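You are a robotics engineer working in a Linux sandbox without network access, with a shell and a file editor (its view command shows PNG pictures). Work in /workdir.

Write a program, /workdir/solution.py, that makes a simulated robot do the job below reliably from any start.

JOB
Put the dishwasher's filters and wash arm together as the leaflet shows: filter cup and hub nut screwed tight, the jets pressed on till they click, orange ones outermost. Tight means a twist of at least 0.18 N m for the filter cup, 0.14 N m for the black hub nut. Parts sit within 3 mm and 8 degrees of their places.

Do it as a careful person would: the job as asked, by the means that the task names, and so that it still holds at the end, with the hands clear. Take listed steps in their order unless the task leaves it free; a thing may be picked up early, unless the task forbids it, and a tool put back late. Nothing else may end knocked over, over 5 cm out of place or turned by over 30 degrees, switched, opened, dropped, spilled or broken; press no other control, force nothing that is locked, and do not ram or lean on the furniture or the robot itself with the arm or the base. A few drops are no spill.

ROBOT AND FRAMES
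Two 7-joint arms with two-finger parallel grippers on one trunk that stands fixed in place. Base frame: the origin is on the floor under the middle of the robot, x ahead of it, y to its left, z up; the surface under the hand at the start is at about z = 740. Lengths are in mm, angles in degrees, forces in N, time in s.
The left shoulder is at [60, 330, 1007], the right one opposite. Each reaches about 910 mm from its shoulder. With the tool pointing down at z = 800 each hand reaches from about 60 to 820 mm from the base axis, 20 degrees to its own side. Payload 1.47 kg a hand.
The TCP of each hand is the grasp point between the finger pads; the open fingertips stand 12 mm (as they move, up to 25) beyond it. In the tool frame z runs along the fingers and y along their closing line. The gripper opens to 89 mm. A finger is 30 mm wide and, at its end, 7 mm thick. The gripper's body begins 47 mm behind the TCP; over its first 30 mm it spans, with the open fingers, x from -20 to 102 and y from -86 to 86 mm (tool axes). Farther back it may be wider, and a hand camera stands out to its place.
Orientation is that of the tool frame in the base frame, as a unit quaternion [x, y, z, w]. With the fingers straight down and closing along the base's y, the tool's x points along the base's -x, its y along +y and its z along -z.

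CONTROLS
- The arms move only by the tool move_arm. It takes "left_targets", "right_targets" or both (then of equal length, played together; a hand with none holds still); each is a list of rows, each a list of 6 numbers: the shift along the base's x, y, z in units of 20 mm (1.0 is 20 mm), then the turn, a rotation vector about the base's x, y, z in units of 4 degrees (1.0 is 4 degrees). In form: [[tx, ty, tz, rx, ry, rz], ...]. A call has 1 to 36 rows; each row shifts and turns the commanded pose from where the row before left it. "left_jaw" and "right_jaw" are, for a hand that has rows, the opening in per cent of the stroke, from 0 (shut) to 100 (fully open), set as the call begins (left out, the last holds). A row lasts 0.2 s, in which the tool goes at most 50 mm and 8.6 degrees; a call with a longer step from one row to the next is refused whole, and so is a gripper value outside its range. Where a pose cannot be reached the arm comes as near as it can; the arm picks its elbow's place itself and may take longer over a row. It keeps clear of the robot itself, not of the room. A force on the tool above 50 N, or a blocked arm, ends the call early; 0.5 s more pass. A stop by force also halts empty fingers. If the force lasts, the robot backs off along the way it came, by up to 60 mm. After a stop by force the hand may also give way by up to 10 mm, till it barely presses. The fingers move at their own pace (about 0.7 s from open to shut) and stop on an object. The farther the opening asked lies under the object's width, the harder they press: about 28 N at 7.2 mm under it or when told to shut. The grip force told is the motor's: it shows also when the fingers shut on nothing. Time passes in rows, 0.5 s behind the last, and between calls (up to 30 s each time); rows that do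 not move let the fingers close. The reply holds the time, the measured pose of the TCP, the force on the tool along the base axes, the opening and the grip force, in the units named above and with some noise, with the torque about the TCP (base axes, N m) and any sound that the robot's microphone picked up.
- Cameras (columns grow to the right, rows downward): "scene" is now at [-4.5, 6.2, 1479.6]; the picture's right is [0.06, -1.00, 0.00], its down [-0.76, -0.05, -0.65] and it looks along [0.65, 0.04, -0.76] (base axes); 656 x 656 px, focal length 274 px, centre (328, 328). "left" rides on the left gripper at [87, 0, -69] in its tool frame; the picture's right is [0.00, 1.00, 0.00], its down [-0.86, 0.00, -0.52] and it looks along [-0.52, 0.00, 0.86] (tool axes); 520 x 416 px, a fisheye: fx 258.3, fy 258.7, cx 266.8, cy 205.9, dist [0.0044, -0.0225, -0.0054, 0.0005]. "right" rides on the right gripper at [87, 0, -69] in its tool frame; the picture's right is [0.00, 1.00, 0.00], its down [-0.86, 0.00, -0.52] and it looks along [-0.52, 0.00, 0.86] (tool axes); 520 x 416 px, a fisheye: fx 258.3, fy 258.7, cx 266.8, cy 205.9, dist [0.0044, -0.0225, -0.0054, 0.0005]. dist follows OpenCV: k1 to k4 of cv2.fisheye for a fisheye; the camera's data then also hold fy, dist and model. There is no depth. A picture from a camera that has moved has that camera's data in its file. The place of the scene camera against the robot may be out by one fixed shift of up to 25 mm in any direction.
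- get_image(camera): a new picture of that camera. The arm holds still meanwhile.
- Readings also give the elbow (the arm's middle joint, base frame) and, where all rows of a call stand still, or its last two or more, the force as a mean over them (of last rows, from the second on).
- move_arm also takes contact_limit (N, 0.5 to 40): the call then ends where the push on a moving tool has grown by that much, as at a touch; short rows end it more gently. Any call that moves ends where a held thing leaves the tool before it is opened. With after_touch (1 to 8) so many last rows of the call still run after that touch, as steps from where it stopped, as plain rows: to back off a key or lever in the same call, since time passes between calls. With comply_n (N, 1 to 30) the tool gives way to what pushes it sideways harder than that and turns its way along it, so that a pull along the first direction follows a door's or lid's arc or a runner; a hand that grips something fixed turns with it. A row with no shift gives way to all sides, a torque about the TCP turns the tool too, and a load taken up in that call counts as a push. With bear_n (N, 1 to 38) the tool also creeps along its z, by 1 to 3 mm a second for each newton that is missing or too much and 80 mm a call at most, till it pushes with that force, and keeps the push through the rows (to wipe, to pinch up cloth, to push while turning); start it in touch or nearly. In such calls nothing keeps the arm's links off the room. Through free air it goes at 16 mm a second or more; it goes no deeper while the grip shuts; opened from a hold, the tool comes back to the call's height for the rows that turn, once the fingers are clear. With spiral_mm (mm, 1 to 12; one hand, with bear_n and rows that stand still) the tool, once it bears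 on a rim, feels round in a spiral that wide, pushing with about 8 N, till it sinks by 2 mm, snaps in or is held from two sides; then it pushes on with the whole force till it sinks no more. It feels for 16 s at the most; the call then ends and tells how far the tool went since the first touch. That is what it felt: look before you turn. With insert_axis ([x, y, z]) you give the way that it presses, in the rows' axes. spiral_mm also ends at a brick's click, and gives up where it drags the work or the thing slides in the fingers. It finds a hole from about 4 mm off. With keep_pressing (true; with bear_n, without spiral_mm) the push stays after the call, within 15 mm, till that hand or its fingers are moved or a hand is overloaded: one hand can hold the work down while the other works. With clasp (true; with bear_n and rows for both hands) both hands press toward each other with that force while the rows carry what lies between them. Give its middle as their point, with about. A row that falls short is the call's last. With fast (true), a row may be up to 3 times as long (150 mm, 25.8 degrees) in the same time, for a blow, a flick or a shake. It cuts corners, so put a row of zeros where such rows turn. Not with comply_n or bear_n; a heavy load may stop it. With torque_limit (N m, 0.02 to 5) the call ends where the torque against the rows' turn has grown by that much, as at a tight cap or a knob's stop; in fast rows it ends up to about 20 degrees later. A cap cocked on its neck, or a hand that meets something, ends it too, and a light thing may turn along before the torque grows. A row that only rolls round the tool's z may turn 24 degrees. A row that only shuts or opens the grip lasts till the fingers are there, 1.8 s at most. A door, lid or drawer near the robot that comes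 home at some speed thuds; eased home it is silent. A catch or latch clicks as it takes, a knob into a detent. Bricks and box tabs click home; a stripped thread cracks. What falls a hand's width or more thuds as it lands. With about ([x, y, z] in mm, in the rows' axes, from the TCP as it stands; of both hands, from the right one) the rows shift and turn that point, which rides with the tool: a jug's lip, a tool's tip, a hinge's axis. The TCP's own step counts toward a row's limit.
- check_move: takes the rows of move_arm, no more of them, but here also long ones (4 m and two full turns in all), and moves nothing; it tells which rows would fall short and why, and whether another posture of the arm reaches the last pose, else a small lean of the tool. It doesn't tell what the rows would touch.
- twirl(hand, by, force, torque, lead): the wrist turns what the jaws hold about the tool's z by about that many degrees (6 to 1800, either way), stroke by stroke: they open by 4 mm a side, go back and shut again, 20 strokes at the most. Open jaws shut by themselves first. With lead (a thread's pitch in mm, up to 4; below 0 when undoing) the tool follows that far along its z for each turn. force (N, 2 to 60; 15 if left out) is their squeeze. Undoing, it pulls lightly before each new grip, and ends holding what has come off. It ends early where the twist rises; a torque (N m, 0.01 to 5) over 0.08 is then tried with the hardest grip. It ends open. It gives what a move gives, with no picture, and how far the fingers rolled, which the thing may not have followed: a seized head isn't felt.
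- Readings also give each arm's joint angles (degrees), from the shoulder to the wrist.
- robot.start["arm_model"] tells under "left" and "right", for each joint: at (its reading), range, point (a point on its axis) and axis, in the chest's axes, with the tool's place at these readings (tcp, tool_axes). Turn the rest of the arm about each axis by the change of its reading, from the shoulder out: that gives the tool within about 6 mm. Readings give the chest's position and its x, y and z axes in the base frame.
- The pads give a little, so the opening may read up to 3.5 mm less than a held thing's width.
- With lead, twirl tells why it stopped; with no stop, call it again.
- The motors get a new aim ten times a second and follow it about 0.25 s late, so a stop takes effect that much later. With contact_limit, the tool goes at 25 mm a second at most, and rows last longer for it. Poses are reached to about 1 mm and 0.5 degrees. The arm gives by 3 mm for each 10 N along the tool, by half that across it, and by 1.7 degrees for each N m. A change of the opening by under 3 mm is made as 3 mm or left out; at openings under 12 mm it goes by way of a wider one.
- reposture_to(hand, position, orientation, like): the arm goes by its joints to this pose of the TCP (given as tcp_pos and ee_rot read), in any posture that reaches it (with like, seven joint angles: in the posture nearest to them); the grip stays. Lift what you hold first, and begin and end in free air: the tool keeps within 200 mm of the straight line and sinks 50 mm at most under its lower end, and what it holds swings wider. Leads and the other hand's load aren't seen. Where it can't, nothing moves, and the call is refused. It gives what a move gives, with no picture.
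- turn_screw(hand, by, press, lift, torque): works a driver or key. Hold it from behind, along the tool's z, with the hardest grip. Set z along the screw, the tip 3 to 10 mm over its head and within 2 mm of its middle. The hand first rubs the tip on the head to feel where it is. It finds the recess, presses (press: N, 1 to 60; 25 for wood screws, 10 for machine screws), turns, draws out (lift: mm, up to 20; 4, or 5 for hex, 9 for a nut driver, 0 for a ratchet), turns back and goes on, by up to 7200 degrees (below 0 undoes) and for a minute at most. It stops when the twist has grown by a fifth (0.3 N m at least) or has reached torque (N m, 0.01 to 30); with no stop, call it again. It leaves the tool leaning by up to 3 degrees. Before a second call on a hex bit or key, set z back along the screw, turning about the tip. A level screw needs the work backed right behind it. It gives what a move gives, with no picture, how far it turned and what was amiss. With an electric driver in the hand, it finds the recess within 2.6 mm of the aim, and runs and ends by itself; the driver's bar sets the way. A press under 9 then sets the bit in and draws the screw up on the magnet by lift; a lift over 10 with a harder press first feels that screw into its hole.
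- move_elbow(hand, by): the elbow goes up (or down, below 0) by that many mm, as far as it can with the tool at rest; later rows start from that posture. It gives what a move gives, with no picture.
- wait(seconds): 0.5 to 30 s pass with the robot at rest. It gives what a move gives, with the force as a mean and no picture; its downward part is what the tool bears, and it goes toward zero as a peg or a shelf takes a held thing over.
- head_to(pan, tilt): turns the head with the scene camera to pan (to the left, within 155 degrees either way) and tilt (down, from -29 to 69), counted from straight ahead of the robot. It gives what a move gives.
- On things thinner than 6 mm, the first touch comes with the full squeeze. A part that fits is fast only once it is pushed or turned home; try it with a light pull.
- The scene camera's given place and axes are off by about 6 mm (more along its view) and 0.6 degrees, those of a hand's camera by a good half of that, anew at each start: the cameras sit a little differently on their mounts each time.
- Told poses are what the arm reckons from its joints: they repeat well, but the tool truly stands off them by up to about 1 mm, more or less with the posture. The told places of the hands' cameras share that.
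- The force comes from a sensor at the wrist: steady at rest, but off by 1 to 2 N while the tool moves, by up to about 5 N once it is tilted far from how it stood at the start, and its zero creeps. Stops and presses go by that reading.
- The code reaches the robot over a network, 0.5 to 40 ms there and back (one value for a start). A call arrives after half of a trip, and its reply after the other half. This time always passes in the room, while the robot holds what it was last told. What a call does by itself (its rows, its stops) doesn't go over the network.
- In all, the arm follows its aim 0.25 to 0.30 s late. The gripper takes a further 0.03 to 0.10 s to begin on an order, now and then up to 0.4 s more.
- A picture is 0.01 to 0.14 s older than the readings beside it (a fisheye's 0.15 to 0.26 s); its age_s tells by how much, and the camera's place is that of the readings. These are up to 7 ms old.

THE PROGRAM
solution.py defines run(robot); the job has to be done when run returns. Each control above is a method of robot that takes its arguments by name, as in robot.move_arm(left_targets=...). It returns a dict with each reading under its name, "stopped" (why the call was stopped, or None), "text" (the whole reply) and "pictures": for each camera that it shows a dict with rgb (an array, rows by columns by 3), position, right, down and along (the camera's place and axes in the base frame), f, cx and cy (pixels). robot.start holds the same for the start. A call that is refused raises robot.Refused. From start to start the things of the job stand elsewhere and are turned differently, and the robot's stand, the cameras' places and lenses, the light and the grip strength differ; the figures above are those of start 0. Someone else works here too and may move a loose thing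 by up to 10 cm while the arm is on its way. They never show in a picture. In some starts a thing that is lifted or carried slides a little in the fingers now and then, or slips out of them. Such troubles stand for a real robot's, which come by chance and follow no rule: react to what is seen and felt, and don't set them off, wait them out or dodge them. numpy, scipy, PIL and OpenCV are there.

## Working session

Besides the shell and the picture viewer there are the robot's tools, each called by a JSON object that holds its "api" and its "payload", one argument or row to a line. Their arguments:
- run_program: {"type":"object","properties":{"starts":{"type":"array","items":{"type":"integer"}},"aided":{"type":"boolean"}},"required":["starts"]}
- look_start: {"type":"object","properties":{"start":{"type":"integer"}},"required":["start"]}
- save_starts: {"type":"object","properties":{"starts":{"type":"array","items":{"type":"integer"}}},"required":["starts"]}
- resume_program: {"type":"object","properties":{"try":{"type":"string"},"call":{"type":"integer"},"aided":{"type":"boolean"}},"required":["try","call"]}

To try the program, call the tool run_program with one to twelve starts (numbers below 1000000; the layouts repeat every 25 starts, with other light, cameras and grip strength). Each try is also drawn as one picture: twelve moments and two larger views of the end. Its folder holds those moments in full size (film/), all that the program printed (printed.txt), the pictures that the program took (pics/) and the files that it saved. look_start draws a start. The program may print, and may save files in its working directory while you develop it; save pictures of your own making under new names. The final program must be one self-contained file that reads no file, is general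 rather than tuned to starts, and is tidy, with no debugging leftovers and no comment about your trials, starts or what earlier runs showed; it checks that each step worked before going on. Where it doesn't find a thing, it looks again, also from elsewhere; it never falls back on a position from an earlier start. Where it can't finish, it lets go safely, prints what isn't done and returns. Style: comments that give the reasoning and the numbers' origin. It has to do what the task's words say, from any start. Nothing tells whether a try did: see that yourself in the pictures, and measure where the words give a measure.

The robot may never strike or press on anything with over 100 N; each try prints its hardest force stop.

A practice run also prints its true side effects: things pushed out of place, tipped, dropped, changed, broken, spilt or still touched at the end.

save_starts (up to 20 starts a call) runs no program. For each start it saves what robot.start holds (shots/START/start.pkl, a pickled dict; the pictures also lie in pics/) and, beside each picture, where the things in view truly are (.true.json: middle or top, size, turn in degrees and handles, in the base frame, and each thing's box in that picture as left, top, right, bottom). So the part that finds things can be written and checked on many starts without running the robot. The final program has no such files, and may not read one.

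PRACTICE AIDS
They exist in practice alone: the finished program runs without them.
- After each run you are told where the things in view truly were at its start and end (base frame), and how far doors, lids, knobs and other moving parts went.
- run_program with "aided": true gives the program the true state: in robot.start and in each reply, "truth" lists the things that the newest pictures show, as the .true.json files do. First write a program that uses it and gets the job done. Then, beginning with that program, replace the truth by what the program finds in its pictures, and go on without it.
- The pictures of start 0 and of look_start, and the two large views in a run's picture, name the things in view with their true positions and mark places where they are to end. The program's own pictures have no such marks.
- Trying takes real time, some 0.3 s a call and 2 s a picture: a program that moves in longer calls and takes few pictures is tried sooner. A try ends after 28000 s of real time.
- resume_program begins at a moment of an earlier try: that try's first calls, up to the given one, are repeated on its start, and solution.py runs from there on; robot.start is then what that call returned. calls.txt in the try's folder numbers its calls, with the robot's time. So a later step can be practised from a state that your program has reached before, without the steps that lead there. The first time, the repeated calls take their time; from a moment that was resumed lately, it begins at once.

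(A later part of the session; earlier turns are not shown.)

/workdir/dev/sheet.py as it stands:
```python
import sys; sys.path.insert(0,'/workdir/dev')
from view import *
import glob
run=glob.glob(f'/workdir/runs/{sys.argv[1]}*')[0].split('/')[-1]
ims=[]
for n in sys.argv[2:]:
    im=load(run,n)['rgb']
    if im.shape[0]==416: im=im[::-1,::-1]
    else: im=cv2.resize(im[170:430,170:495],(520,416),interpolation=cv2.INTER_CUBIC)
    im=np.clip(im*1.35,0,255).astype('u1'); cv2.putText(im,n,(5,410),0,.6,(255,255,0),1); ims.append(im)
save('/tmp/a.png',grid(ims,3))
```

```bash
cd /workdir; cut -c1-230 runs/013*/printed.txt | head -90;  python dev/sheet.py 013 b0 b1 b2 r0 r1 r2 a0 a1 a2 n0 n1 n2
```

```text
fine [655.1  44.  783. ] t 123.8 [655.2  43.3 782.3] [28.8 -0.1  0.2] F [0.5, 0.1, -0.4] T [-0.01, 0.09, -0.01] w 26.9 0.1  
shut t 125.0 [655.2  43.4 782.4] [28.8 -0.1  0.2] F [0.6, 0.2, -0.3] T [-0.02, 0.11, -0.01] w 7.9 28.1  
 t 126.6 [655.6  44.8 900.2] [28.8 -0.1  0.2] F [0.8, -0.3, -0.8] T [0.05, 0.14, 0.01] w 7.9 28.0  
fine [508.3 -36.  845. ] t 132.2 [508.  -35.  844.6] [143.    0.1  -0.3] F [0.6, 0.0, 0.0] T [0.0, 0.1, 0.01] w 7.9 28.5  
down t 136.4 [508.6 -35.6 822.4] [143.    0.1  -0.3] F [0.8, 0.1, 0.4] T [0.03, 0.17, 0.01] w 7.9 28.2 stopped in row 18 (left hand): the force on the tool changed by as much as was asked; the  
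bear t 137.6 [509.  -36.1 822.3] [142.9   0.1  -0.3] F [-2.2, 1.9, 11.7] T [0.2, 0.41, 0.0] w 7.9 28.0  
open t 139.4 [508.8 -35.9 822.2] [143.    0.1  -0.3] F [0.9, -0.3, 0.3] T [0.05, 0.15, 0.0] w 26.9 0.1  
up t 140.6 [507.8 -35.4 905.4] [143.    0.3  -0.3] F [0.5, 0.1, -0.7] T [-0.01, 0.09, 0.01] w 26.9 0.1  
fine [752.4 309.7 766.5] t 147.4 [752.  310.1 766. ] [10.3  0.2 -0.2] F [0.8, 0.0, -0.1] T [0.0, 0.13, 0.01] w 43.9 0.2  
shut t 148.3 [752.  310.2 766.2] [10.3  0.1 -0.2] F [0.9, 0.1, 0.1] T [0.0, 0.14, 0.01] w 27.1 27.6  
 t 150.1 [650.1 249.5 900.5] [10.3  0.1 -0.2] F [0.8, -0.2, -0.2] T [0.05, 0.12, 0.0] w 27.1 28.0  
fine [466.7  -4.8 884. ] t 153.9 [467.2  -5.  883.7] [52.9 -0.1 -0.1] F [0.8, 0.0, -0.4] T [0.01, 0.13, 0.0] w 27.1 28.2  
down t 157.8 [467.3  -5.5 863.3] [52.8  0.   0. ] F [0.3, -0.4, -0.1] T [0.05, 0.06, 0.0] w 27.1 27.9 stopped in row 17 (left hand): the force on the tool changed by as much as was asked; the  
open t 158.8 [467.3  -5.5 863.4] [52.8  0.   0. ] F [0.5, -0.5, -0.2] T [0.06, 0.08, 0.0] w 40.1 0.1  
up t 160.0 [467.1  -5.  954.4] [52.9  0.1 -0.1] F [0.7, -0.4, -0.4] T [0.05, 0.12, 0.01] w 40.1 0.1  
[('dishwasher sump', [469.0, -7.0, 796.0], 143.0, 0), ('blue strainer', [508.0, -37.0, 794.0], 143.0, 0), ('green bearing ring', [466.0, -5.0, 818.0], -126.0, 0)]
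fine [ 633.4 -201.9  766. ] t 168.8 [ 633.7 -202.7  766.3] [-87.9   0.2  -0.1] F [0.0, 0.2, 0.3] T [-0.03, 0.01, -0.01] w 66.7 0.1  
shut t 170.6 [ 633.6 -202.7  766.3] [-87.9   0.2  -0.2] F [0.2, -0.1, -0.1] T [0.01, 0.04, 0.0] w 43.9 28.4  
 t 172.2 [ 633.2 -201.3  900.6] [-87.9   0.2  -0.1] F [-0.1, 0.3, -0.4] T [-0.04, -0.01, 0.0] w 43.9 27.9  
fine [466.7  -4.8 884. ] t 175.9 [466.4  -5.6 883.5] [-36.8  -0.2   0.1] F [0.1, -0.1, -0.6] T [0.02, 0.01, 0.0] w 43.9 28.0  
down t 181.3 [466.9  -5.5 853.1] [-36.8  -0.2   0.1] F [0.2, -0.1, 0.7] T [-0.01, 0.02, 0.0] w 43.9 27.9 stopped in row 24 (right hand): the force on the tool changed by as much as was asked; the 
open t 182.3 [466.8  -5.5 853.1] [-36.8  -0.2   0.1] F [0.1, -0.1, 0.3] T [0.0, 0.01, 0.0] w 57.6 0.1  
up t 183.4 [466.8  -6.4 942.9] [-36.8  -0.2   0.1] F [0.3, -0.2, 0.2] T [0.01, 0.03, -0.01] w 57.6 0.0  
[('dishwasher sump', [469.0, -7.0, 796.0], 143.0, 0), ('white wash arm', [466.0, -5.0, 834.0], -37.0, 0)]
fine [ 715.4 -183.8  769. ] t 188.4 [ 715.1 -183.4  768.5] [-0.1  0.   0.1] F [0.0, 0.2, 0.2] T [-0.04, -0.01, 0.0] w 48.5 0.0  
shut t 189.6 [ 714.9 -183.5  768.4] [ 0.   0.  -0.3] F [0.0, 0.2, 0.2] T [-0.02, 0.0, 0.0] w 31.7 27.6  
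 t 191.4 [ 680.5 -200.1  909.9] [ 0.   0.  -0.3] F [0.3, 0.0, -0.2] T [0.0, 0.04, 0.0] w 31.7 27.7  
fine [466.7  -4.8 887. ] t 195.2 [467.   -5.3 887.2] [19.9  0.   0. ] F [0.2, 0.0, 0.1] T [0.0, 0.03, 0.0] w 31.7 28.1  
down t 197.0 [466.6  -5.1 879.4] [19.9  0.1  0. ] F [-2.0, -0.3, -1.9] T [-0.01, 0.08, -0.02] w 31.7 27.9 stopped in row 6 (right hand): the force on the tool changed by as much as was asked; the  
turn0.0 t 198.2 [466.6  -4.9 879.3] [ 5.2 -0.1 -0.1] F [-4.8, -4.1, 5.9] T [-0.12, 0.1, 0.02] w 31.7 27.4  
turn0.1 t 199.4 [466.6  -4.7 879.2] [-9.8 -0.1 -0.1] F [-4.6, -2.7, 3.6] T [-0.08, 0.1, 0.02] w 31.7 28.1  
turn0.2 t 200.6 [466.7  -4.3 879.2] [-25.   -0.2  -0.1] F [-5.2, -4.4, 5.4] T [-0.06, 0.15, 0.02] w 31.7 28.0  
turn0.3 t 201.8 [466.8  -4.2 879.1] [-40.   -0.3  -0. ] F [-4.2, -2.8, 4.0] T [-0.14, 0.23, 0.02] w 31.7 27.9  
turn0.4 t 202.9 [467.   -4.1 879.1] [-54.8  -0.2  -0.2] F [-1.8, 0.0, 2.6] T [-0.06, 0.05, 0.02] w 31.7 27.9  
turn0.5 t 204.1 [467.1  -4.1 879. ] [-69.8  -0.1   0.1] F [-2.2, -0.6, 5.6] T [-0.08, 0.13, 0.02] w 31.7 28.1  
turn0.6 t 205.3 [467.2  -4.1 879. ] [-85.    0.   -0.2] F [-1.6, 0.6, 3.5] T [-0.05, 0.09, 0.02] w 31.7 28.0  
turn0.7 t 206.5 [467.4  -4.2 878.9] [-99.8  -0.   -0.2] F [-1.3, 0.9, 3.4] T [-0.05, 0.1, 0.02] w 31.7 28.2  
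turn0.8 t 207.7 [467.5  -4.2 878.8] [-114.9    0.1   -0.1] F [-1.1, 0.5, 3.2] T [-0.04, 0.12, 0.03] w 31.7 28.5  
turn0.9 t 208.8 [467.7  -4.3 878.7] [-129.9   -0.1   -0. ] F [-1.9, -1.6, 4.3] T [-0.09, 0.09, 0.03] w 31.7 27.9  
turn0.10 t 210.0 [467.9  -4.3 878.6] [-144.7   -0.2   -0.1] F [-2.0, -1.6, 4.2] T [-0.06, 0.08, 0.02] w 31.7 28.1  
turn0.11 t 211.2 [468.   -4.5 878.5] [-159.7   -0.1   -0. ] F [-0.5, -0.9, 3.2] T [0.01, 0.11, 0.02] w 31.7 27.8  
open t 212.2 [467.6  -4.8 876.9] [-159.7    0.     0. ] F [0.1, -0.1, 0.0] T [0.02, 0.01, -0.01] w 42.5 0.1  
back t 214.4 [467.6  -4.6 877.6] [20.1 -0.2  0.2] F [0.2, 0.0, -0.2] T [-0.01, 0.02, 0.0] w 42.5 0.1  
shut t 215.3 [467.5  -4.4 877.9] [20.1 -0.2  0.2] F [0.1, 0.0, 0.1] T [0.0, 0.02, -0.01] w 31.7 28.4  
[('dishwasher sump', [470.0, -6.0, 796.0], 143.0, 0), ('white wash arm', [467.0, -4.0, 834.0], -37.0, 0), ('black hub nut', [467.0, -4.0, 859.0], 166.0, 0)]
turn1.0 t 216.6 [467.5  -4.5 877.8] [ 5.  -0.1  0.2] F [-0.7, -1.7, 3.8] T [-0.04, 0.03, 0.03] w 31.7 27.3  
turn1.1 t 217.8 [467.4  -4.6 877.7] [-10.   -0.2   0.1] F [-0.6, -1.4, 4.2] T [-0.05, 0.07, 0.02] w 31.7 27.9  
turn1.2 t 219.0 [467.4  -4.6 877.6] [-25.   -0.2   0. ] F [-0.3, -1.4, 4.3] T [-0.04, 0.08, 0.02] w 31.7 27.9  
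turn1.3 t 220.2 [467.4  -4.7 877.5] [-40.1  -0.1   0.1] F [-0.6, -1.2, 4.5] T [-0.07, 0.05, 0.02] w 31.7 27.9  
turn1.4 t 221.4 [467.4  -4.7 877.4] [-54.8  -0.1   0.1] F [-1.1, -1.9, 4.5] T [-0.03, 0.03, 0.02] w 31.7 27.4  
turn1.5 t 222.6 [467.3  -4.8 877.4] [-69.6  -0.2   0.1] F [-1.2, -1.6, 4.2] T [-0.02, 0.07, 0.02] w 31.7 28.1  
turn1.6 t 223.8 [467.2  -4.8 877.3] [-84.9  -0.2   0.1] F [-1.1, -1.3, 4.6] T [-0.04, 0.03, 0.02] w 31.7 28.1  
turn1.7 t 224.9 [467.2  -4.8 877.2] [-100.1   -0.2    0.1] F [-1.2, -1.2, 4.8] T [-0.03, 0.01, 0.02] w 31.7 27.3  
turn1.8 t 226.1 [467.1  -4.7 877.1] [-115.    -0.2    0.1] F [-1.1, -1.7, 5.2] T [-0.03, 0.05, 0.02] w 31.7 28.7  
turn1.9 t 227.3 [467.1  -4.8 877. ] [-129.8   -0.2    0.2] F [-1.1, -1.4, 5.1] T [-0.03, 0.03, 0.02] w 31.7 27.9  
turn1.10 t 228.5 [467.   -4.8 877. ] [-144.8   -0.2    0.2] F [-0.6, -0.9, 4.8] T [-0.06, 0.03, 0.02] w 31.7 27.7  
turn1.11 t 229.7 [467.   -4.7 876.9] [-159.9   -0.2    0.2] F [-0.9, -1.4, 5.1] T [-0.04, 0.07, 0.02] w 31.7 27.8  
open t 231.1 [466.9  -4.7 876.8] [-159.9   -0.1    0.1] F [0.2, 0.2, 0.0] T [-0.03, 0.02, -0.01] w 42.5 0.1  
back t 233.2 [467.4  -4.7 876.9] [20.1 -0.2  0.4] F [-0.1, 0.0, 0.1] T [0.01, -0.01, -0.01] w 42.5 0.1  
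shut t 234.2 [467.5  -4.7 876.3] [20.1 -0.2  0.3] F [0.0, 0.6, -0.1] T [-0.02, 0.02, -0.02] w 31.7 28.0  
[('dishwasher sump', [470.0, -6.0, 796.0], 143.0, 0), ('white wash arm', [467.0, -4.0, 834.0], -37.0, 0), ('black hub nut', [467.0, -4.0, 858.0], -14.0, 0)]
turn2.0 t 235.5 [467.5  -4.7 876.2] [ 5.2 -0.2  0.2] F [-0.6, -1.4, 3.9] T [-0.04, 0.04, 0.02] w 31.7 28.2  
turn2.1 t 236.6 [467.5  -4.7 876.1] [-10.   -0.3   0.3] F [-0.5, -1.6, 3.9] T [-0.02, 0.03, 0.02] w 31.7 28.0  
turn2.2 t 237.8 [467.5  -4.8 876.1] [-25.   -0.3   0.2] F [-0.4, -1.6, 4.0] T [0.0, 0.03, 0.03] w 31.7 28.5  
turn2.3 t 239.0 [467.4  -4.8 876. ] [-40.1  -0.3   0.2] F [-0.4, -1.3, 4.1] T [-0.04, 0.04, 0.02] w 31.7 27.7  
turn2.4 t 240.2 [467.4  -4.9 875.9] [-54.7  -0.3   0.2] F [-0.5, -1.2, 4.4] T [-0.05, 0.06, 0.03] w 31.7 28.0  
turn2.5 t 241.4 [467.4  -4.9 875.8] [-70.1  -0.3   0.1] F [-1.2, -1.7, 4.3] T [-0.04, 0.03, 0.02] w 31.7 28.0  
turn2.6 t 242.6 [467.3  -4.8 875.7] [-84.8  -0.3   0.1] F [-1.6, -1.5, 4.4] T [-0.05, 0.05, 0.02] w 31.7 28.0  
turn2.7 t 243.7 [467.3  -4.7 875.6] [-100.1   -0.2    0.1] F [-0.8, -1.9, 4.4] T [-0.06, 0.06, 0.02] w 31.7 28.0  
turn2.8 t 245.0 [467.3  -4.8 875.5] [-114.9   -0.3   -0. ] F [-1.2, -1.0, 4.3] T [-0.01, 0.07, 0.01] w 31.7 28.0  
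turn2.9 t 246.2 [467.3  -4.7 875.4] [-129.9   -0.3    0. ] F [-1.1, -1.9, 4.7] T [-0.02, 0.02, 0.02] w 31.7 27.8  
turn2.10 t 247.4 [467.2  -4.7 875.3] [-144.8   -0.1    0.1] F [-0.3, -0.9, 4.0] T [-0.01, 0.1, 0.01] w 31.7 27.7  
turn2.11 t 248.6 [467.2  -4.7 875.2] [-160.    -0.1   -0. ] F [-0.5, -0.5, 2.7] T [0.02, 0.06, 0.02] w 31.7 27.7  
open t 249.5 [467.   -4.6 874. ] [-160.    -0.1   -0. ] F [0.1, 0.1, 0.1] T [-0.01, 0.01, -0.01] w 42.5 0.0  
back t 251.7 [467.   -4.4 875. ] [20.1 -0.1  0.3] F [0.3, -0.2, -0.1] T [0.03, 0.04, 0.0] w 42.5 0.1  
shut t 252.7 [467.1  -4.7 875. ] [20.3 -0.1  0.5] F [0.3, -0.7, 0.2] T [0.01, 0.02, 0.01] w 31.7 27.6  
[('dishwasher sump', [470.0, -6.0, 796.0], 143.0, 0), ('white wash arm', [467.0, -4.0, 834.0], -37.0, 0), ('black hub nut', [467.0, -4.0, 857.0], 166.0, 0)]
turn3.0 t 253.9 [467.1  -4.7 874.9] [ 5.2 -0.1  0.5] F [-0.2, -1.7, 3.6] T [-0.05, 0.05, 0.03] w 31.7 28.3  
turn3.1 t 255.1 [467.1  -4.7 874.8] [-9.9 -0.1  0.2] F [-0.2, -2.2, 4.2] T [-0.02, 0.06, 0.03] w 31.7 27.9  
turn3.2 t 256.3 [467.1  -4.7 874.7] [-24.8  -0.1   0.2] F [-0.3, -2.0, 4.6] T [-0.07, 0.03, 0.02] w 31.7 27.7  
turn3.3 t 257.5 [467.1  -4.7 874.7] [-39.9  -0.2   0.2] F [-0.4, -1.9, 4.7] T [-0.06, 0.07, 0.02] w 31.7 27.6  
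turn3.4 t 258.6 [467.1  -4.6 874.6] [-54.8  -0.2   0.2] F [-0.6, -2.1, 4.5] T [-0.01, 0.1, 0.02] w 31.7 28.3  
turn3.5 t 259.8 [467.1  -4.6 874.5] [-69.9  -0.1   0.2] F [-0.4, -2.2, 5.0] T [-0.03, 0.07, 0.02] w 31.7 28.1  
turn3.6 t 261.0 [467.4  -4.6 874.2] [-85.1  -0.1   0.1] F [-0.7, -2.4, 5.2] T [-0.02, 0.03, 0.02] w 31.7 28.0  
turn3.7 t 262.2 [467.4  -4.6 874.1] [-100.1   -0.1    0.2] F [-1.2, -1.4, 4.8] T [-0.05, 0.01, 0.02] w 31.7 27.5  
turn3.8 t 263.4 [467.4  -4.6 874.1] [-115.    -0.1    0.2] F [-0.5, -1.3, 4.8] T [-0.02, 0.09, 0.02] w 31.7 28.1  
turn3.9 t 264.6 [467.4  -4.6 874. ] [-130.1   -0.1    0.2] F [-0.6, -1.6, 5.2] T [-0.04, 0.03, 0.03] w 31.7 27.6  
turn3.10 t 265.7 [467.5  -4.6 873.9] [-144.8   -0.1    0.2] F [-0.9, -1.4, 5.2] T [-0.08, 0.05, 0.03] w 31.7 28.2  
turn3.11 t 266.9 [467.5  -4.6 873.8] [-160.    -0.     0.2] F [0.1, -0.6, 3.2] T [0.0, 0.01, 0.02] w 31.7 28.1  
open t 267.9 [467.3  -4.6 872.7] [-160.    -0.     0.2] F [0.1, 0.0, 0.0] T [0.0, 0.02, -0.01] w 42.5 0.1  
```

View /tmp/a.png

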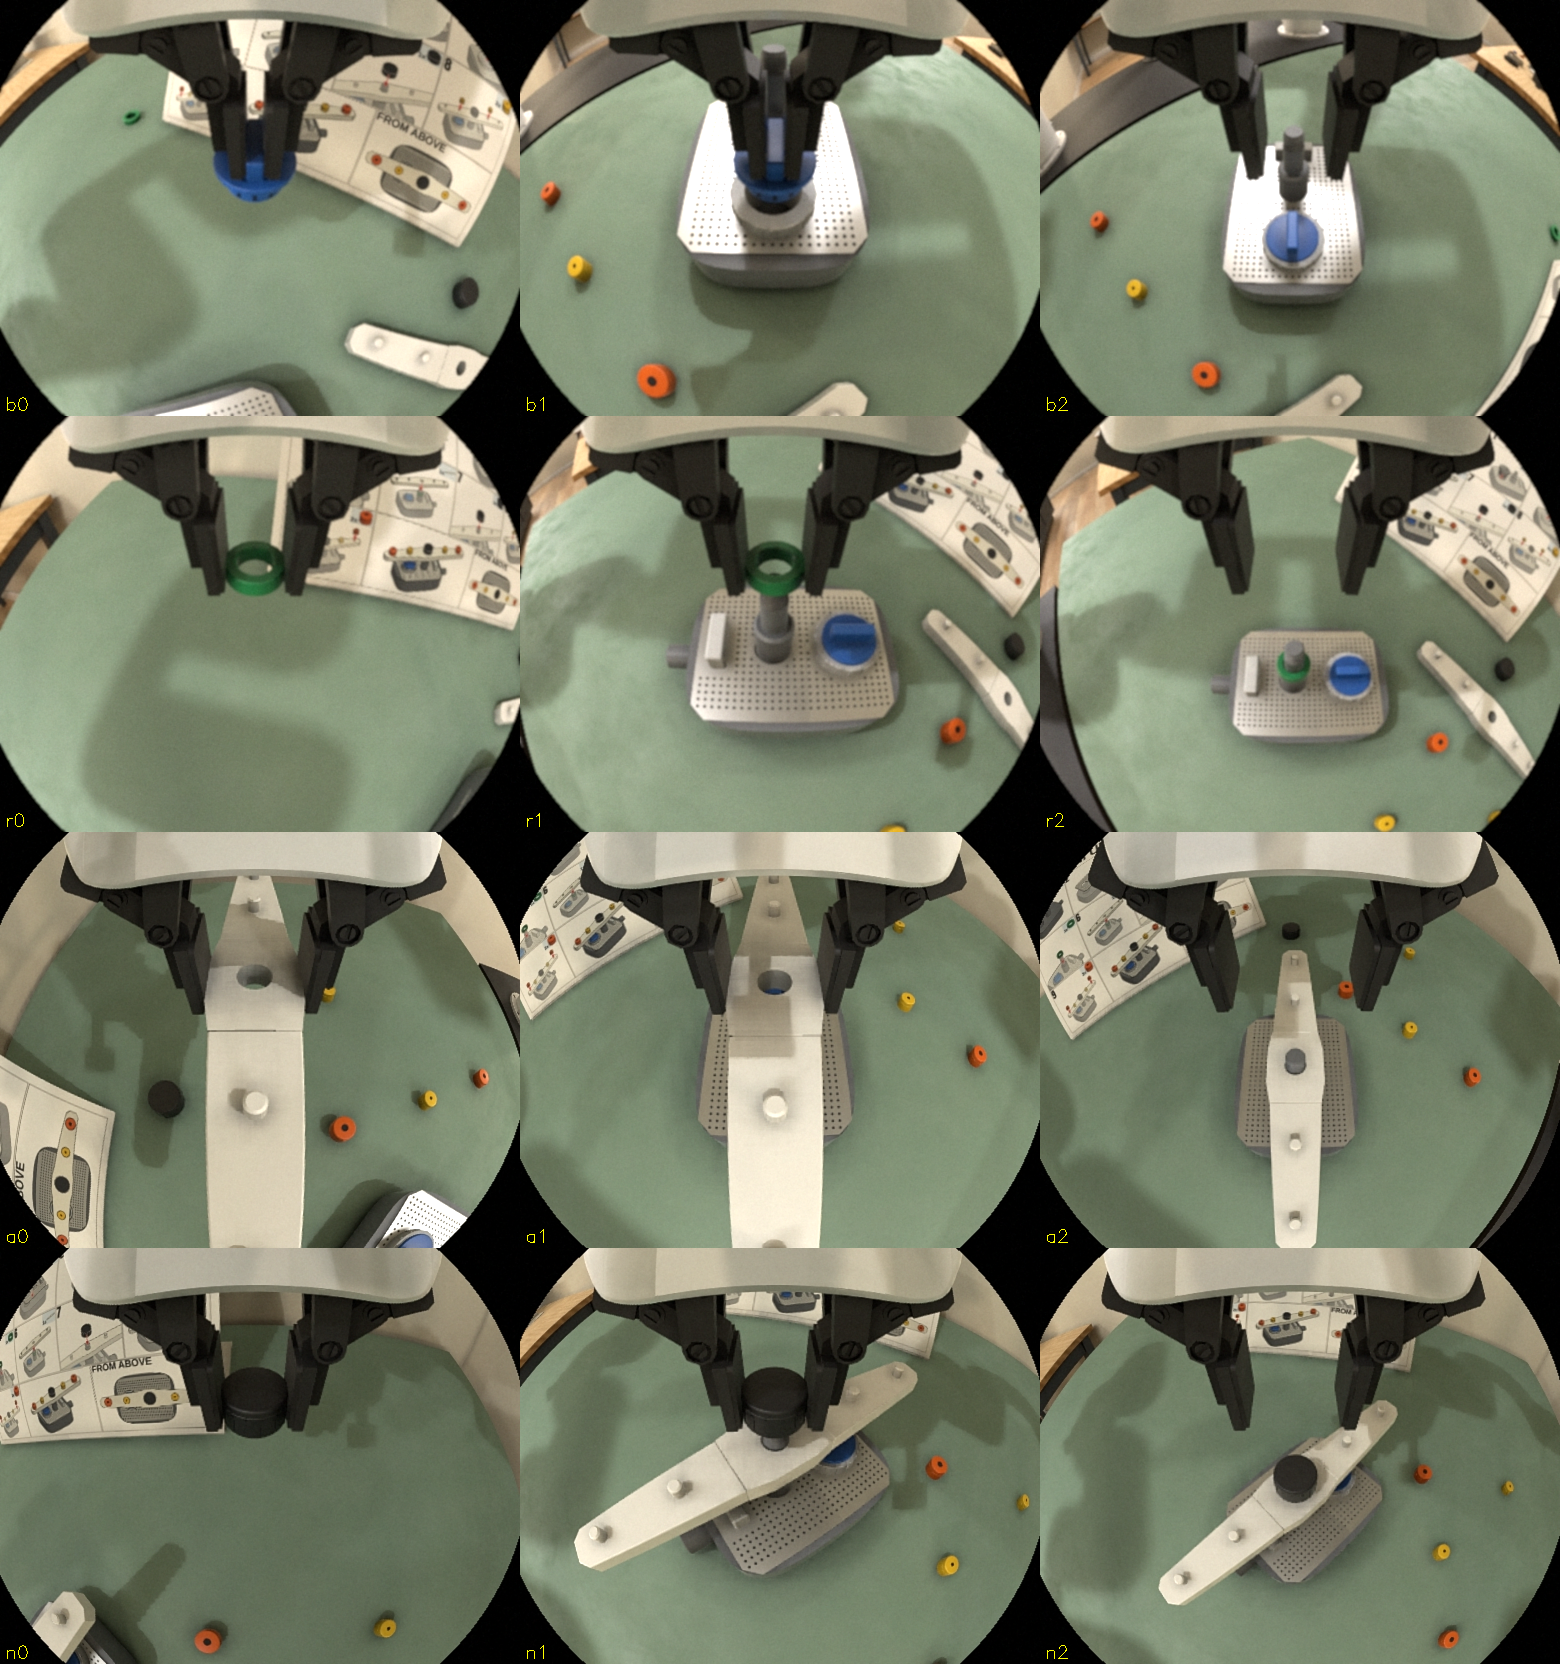

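```bash
cd /workdir; ls; ls runs dev; cat dev/base.py; tail -5 runs/013_start8/calls.txt; cat solution.py | tail -120
```

```text
dev
lay.py
pics
runs
shots
solution.py
start0
dev:
base.py
geo0.py
geofit.py
sheet.py
view.py

runs:
002_start1
004_start0
005_start0
006_start8
007_start8
008_start8
009_start8
010_start8
011_start8
012_start8
013_start8
import numpy as np, cv2, pickle, json
np.set_printoptions(suppress=True,linewidth=200)
from scipy.spatial.transform import Rotation as Rot
DOWN=np.diag([-1.,1.,-1.])
def Rz(a): return Rot.from_euler('z',a,degrees=True).as_matrix()
def Ry(a): return Rot.from_euler('y',a,degrees=True).as_matrix()
def Rx(a): return Rot.from_euler('x',a,degrees=True).as_matrix()
class B:
    def __init__(s,robot):
        s.r=robot; s.last=robot.start; s.n=0
    def pose(s,h):
        return np.array(s.last[h+'_tcp_pos'],float),Rot.from_quat(s.last[h+'_ee_rot']).as_matrix()
    def call(s,name,**k):
        o=getattr(s.r,name)(**k)
        if 'left_tcp_pos' in o: s.last=o
        return o
    def go(s,h,p,R=None,jaw=None,step=45,turn=8,hold=0,**k):
        p0,R0=s.pose(h)
        if R is None: R=R0
        d=np.array(p,float)-p0; w=Rot.from_matrix(R@R0.T).as_rotvec(degrees=True)
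        n=max(1,int(np.ceil(max(np.linalg.norm(d)/step,np.linalg.norm(w)/turn))))
        rows=[list(d/n/20)+list(w/n/4)]*n+[[0]*6]*hold
        while rows:
            a={h+'_targets':[[float(v) for v in r] for r in rows[:36]]}; rows=rows[36:]
            if jaw is not None: a[h+'_jaw']=jaw
            o=s.call('move_arm',**a,**k)
            if o['stopped']: print('STOP',o['stopped']); break
        return o
    def pic(s,cam,name=None):
        o=s.r.get_image(camera=cam); p=o['pictures'][cam]
        if name: pickle.dump((p,{k:v for k,v in o.items() if k!='pictures'},{k:v for k,v in s.last.items() if k!='pictures'}),open(name+'.pkl','wb'))
        return p
    def show(s,h,tag=''):
        o=s.last; std=('t:','left_','right_','chest','head','left joints','right joints')
        ex=[l for l in o['text'].split('\n') if not l.startswith(std) and l!=o['stopped']]
        p,R=s.pose(h); e=Rot.from_matrix(R@DOWN.T).as_euler('ZYX',degrees=True)
        print(tag,'t',o['t'],p,np.round(e,1),'F',o[h+'_ft_force'],'T',o[h+'_ft_torque'],'w',o[h+'_grip_width'],o[h+'_grip_force'],(o['stopped'] or '')[:90],ex or '')
    def mv(s,h,rows,tag='',jaw=None,**k):
        a={h+'_targets':[[float(v) for v in np.array(r)/[20,20,20,4,4,4]] for r in rows]}
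        if jaw is not None: a[h+'_jaw']=jaw
        o=s.call('move_arm',**a,**k); s.show(h,tag); return o
    def fine(s,h,p,R=None,**k):
        s.go(h,p,R,**k); s.go(h,p,R,hold=1); s.show(h,f'fine {np.round(p,1)}')
def tip(w): return 12+55*np.sqrt(1-((w/2-9)/55)**2)-42.04
def W(c,yaw,x,y=0): return np.array(c,float)+(Rz(yaw)@[x,y,0])[:2]
Z=[0]*6
su=(478.7,-13.8); uy=143.05
def tr(b,*names):
    o=b.r.get_image(camera='scene')
    print([(t['name'],t['centre'],t['yaw'],t['tilt']) for t in o.get('truth',[]) if t['name'].split()[-1] in names])
278 319.4 s move_arm
279 320.4 s move_arm
280 321.6 s move_arm
281 321.6 s get_image
282 321.6 s get_image
import numpy as np, cv2, pickle, json
np.set_printoptions(suppress=True,linewidth=200)
from scipy.spatial.transform import Rotation as Rot
DOWN=np.diag([-1.,1.,-1.])
def Rz(a): return Rot.from_euler('z',a,degrees=True).as_matrix()
def Ry(a): return Rot.from_euler('y',a,degrees=True).as_matrix()
def Rx(a): return Rot.from_euler('x',a,degrees=True).as_matrix()
class B:
    def __init__(s,robot):
        s.r=robot; s.last=robot.start; s.n=0
    def pose(s,h):
        return np.array(s.last[h+'_tcp_pos'],float),Rot.from_quat(s.last[h+'_ee_rot']).as_matrix()
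    def call(s,name,**k):
        o=getattr(s.r,name)(**k)
        if 'left_tcp_pos' in o: s.last=o
        return o
    def go(s,h,p,R=None,jaw=None,step=45,turn=8,hold=0,**k):
        p0,R0=s.pose(h)
        if R is None: R=R0
        d=np.array(p,float)-p0; w=Rot.from_matrix(R@R0.T).as_rotvec(degrees=True)
        n=max(1,int(np.ceil(max(np.linalg.norm(d)/step,np.linalg.norm(w)/turn))))
        rows=[list(d/n/20)+list(w/n/4)]*n+[[0]*6]*hold
        while rows:
            a={h+'_targets':[[float(v) for v in r] for r in rows[:36]]}; rows=rows[36:]
            if jaw is not None: a[h+'_jaw']=jaw
            o=s.call('move_arm',**a,**k)
            if o['stopped']: print('STOP',o['stopped']); break
        return o
    def pic(s,cam,name=None):
        o=s.r.get_image(camera=cam); p=o['pictures'][cam]
        if name: pickle.dump((p,{k:v for k,v in o.items() if k!='pictures'},{k:v for k,v in s.last.items() if k!='pictures'}),open(name+'.pkl','wb'))
        return p
    def show(s,h,tag=''):
        o=s.last; std=('t:','left_','right_','chest','head','left joints','right joints')
        ex=[l for l in o['text'].split('\n') if not l.startswith(std) and l!=o['stopped']]
        p,R=s.pose(h); e=Rot.from_matrix(R@DOWN.T).as_euler('ZYX',degrees=True)
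        print(tag,'t',o['t'],p,np.round(e,1),'F',o[h+'_ft_force'],'T',o[h+'_ft_torque'],'w',o[h+'_grip_width'],o[h+'_grip_force'],(o['stopped'] or '')[:90],ex or '')
    def mv(s,h,rows,tag='',jaw=None,**k):
        a={h+'_targets':[[float(v) for v in np.array(r)/[20,20,20,4,4,4]] for r in rows]}
        if jaw is not None: a[h+'_jaw']=jaw
        o=s.call('move_arm',**a,**k); s.show(h,tag); return o
    def fine(s,h,p,R=None,**k):
        s.go(h,p,R,**k); s.go(h,p,R,hold=1); s.show(h,f'fine {np.round(p,1)}')
def tip(w): return 12+55*np.sqrt(1-((w/2-9)/55)**2)-42.04
def W(c,yaw,x,y=0): return np.array(c,float)+(Rz(yaw)@[x,y,0])[:2]
Z=[0]*6
su=(478.7,-13.8); uy=143.05
def tr(b,*names):
    o=b.r.get_image(camera='scene')
    print([(t['name'],t['centre'],t['yaw'],t['tilt']) for t in o.get('truth',[]) if t['name'].split()[-1] in names])
def run(robot):
    b=B(robot); h='left'
    t=(655.1,44)
    b.go(h,(*t,890),Rz(29)@DOWN,jaw=30)
    b.fine(h,(*t,783)); b.mv(h,[Z],'shut',jaw=0)
    b.go(h,(*t,900),hold=2); b.show(h); b.pic(h,'b0')
    t=W(su,uy,-37)
    b.go(h,(*t,900),Rz(uy)@DOWN)
    b.fine(h,(*t,845)); b.pic(h,'b1')
    b.mv(h,[[0,0,-1.5,0,0,0]]*20,'down',contact_limit=4)
    b.mv(h,[Z]*3,'bear',bear_n=10)
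    b.mv(h,[Z],'open',jaw=30); b.mv(h,[[0,0,30,0,0,0]]*3,'up'); b.pic(h,'b2')
    t=(752.4,309.7)
    b.go(h,(600,200,920),Rz(70)@DOWN,jaw=50)
    b.go(h,(*t,820),Rz(10)@DOWN,jaw=50)
    b.fine(h,(*t,766.5),Rz(10)@DOWN); b.mv(h,[Z],'shut',jaw=0)
    b.go(h,(650,250,900),hold=2); b.show(h); b.pic(h,'r0')
    t=W(su,uy,15)
    b.go(h,(*t,900),Rz(53)@DOWN)
    b.fine(h,(*t,884)); b.pic(h,'r1')
    b.mv(h,[[0,0,-1.5,0,0,0]]*36,'down',contact_limit=4)
    b.mv(h,[Z],'open',jaw=45); b.mv(h,[[0,0,30,0,0,0]]*3,'up'); b.pic(h,'r2')
    b.go(h,(380,450,1000)); tr(b,'sump','strainer','ring')
    h='right'; t=(633.4,-201.9)
    b.go(h,(*t,860),Rz(-88)@DOWN,jaw=75)
    b.fine(h,(*t,766)); b.mv(h,[Z],'shut',jaw=0)
    b.go(h,(*t,900),hold=2); b.show(h); b.pic(h,'a0')
    t=W(su,uy,15)
    b.go(h,(*t,900),Rz(uy-180)@DOWN)
    b.fine(h,(*t,884)); b.pic(h,'a1')
    b.mv(h,[[0,0,-1.5,0,0,0]]*30,'down',contact_limit=4)
    b.mv(h,[Z],'open',jaw=65); b.mv(h,[[0,0,30,0,0,0]]*3,'up'); b.pic(h,'a2')
    t=(715.4,-183.8)
    b.go(h,(650,-200,930),Rz(0)@DOWN,jaw=55);  tr(b,'sump','arm')
    b.go(h,(*t,820))
    b.fine(h,(*t,769),Rz(0)@DOWN); b.mv(h,[Z],'shut',jaw=0)
    b.go(h,(680,-200,910),hold=2); b.show(h); b.pic(h,'n0')
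    t=W(su,uy,15)
    b.go(h,(*t,910),Rz(20)@DOWN)
    b.fine(h,(*t,887)); b.pic(h,'n1')
    b.mv(h,[[0,0,-1.5,0,0,0]]*20,'down',contact_limit=4)
    done=False
    for k in range(6):
        for i in range(12):
            o=b.mv(h,[[0,0,0,0,0,-5]]*3,f'turn{k}.{i}',bear_n=4,torque_limit=.12)
            if o['stopped']: done=True; break
        if done: break
        b.mv(h,[Z],'open',jaw=48); b.mv(h,[[0,0,.15,0,0,22.5]]*8,'back'); b.mv(h,[Z],'shut',jaw=0); tr(b,'sump','arm','nut')
    tr(b,'sump','arm','nut')
    for i in range(14):
        o=b.mv(h,[[0,0,0,0,0,-.7]],f'fine{i}',bear_n=12,keep_pressing=True)
        if o[h+'_ft_torque'][2]>.3: break
    b.mv(h,[Z],'open',jaw=48); b.mv(h,[[0,0,30,0,0,0]]*3,'up'); b.pic(h,'n2'); tr(b,'sump','arm','nut')
```

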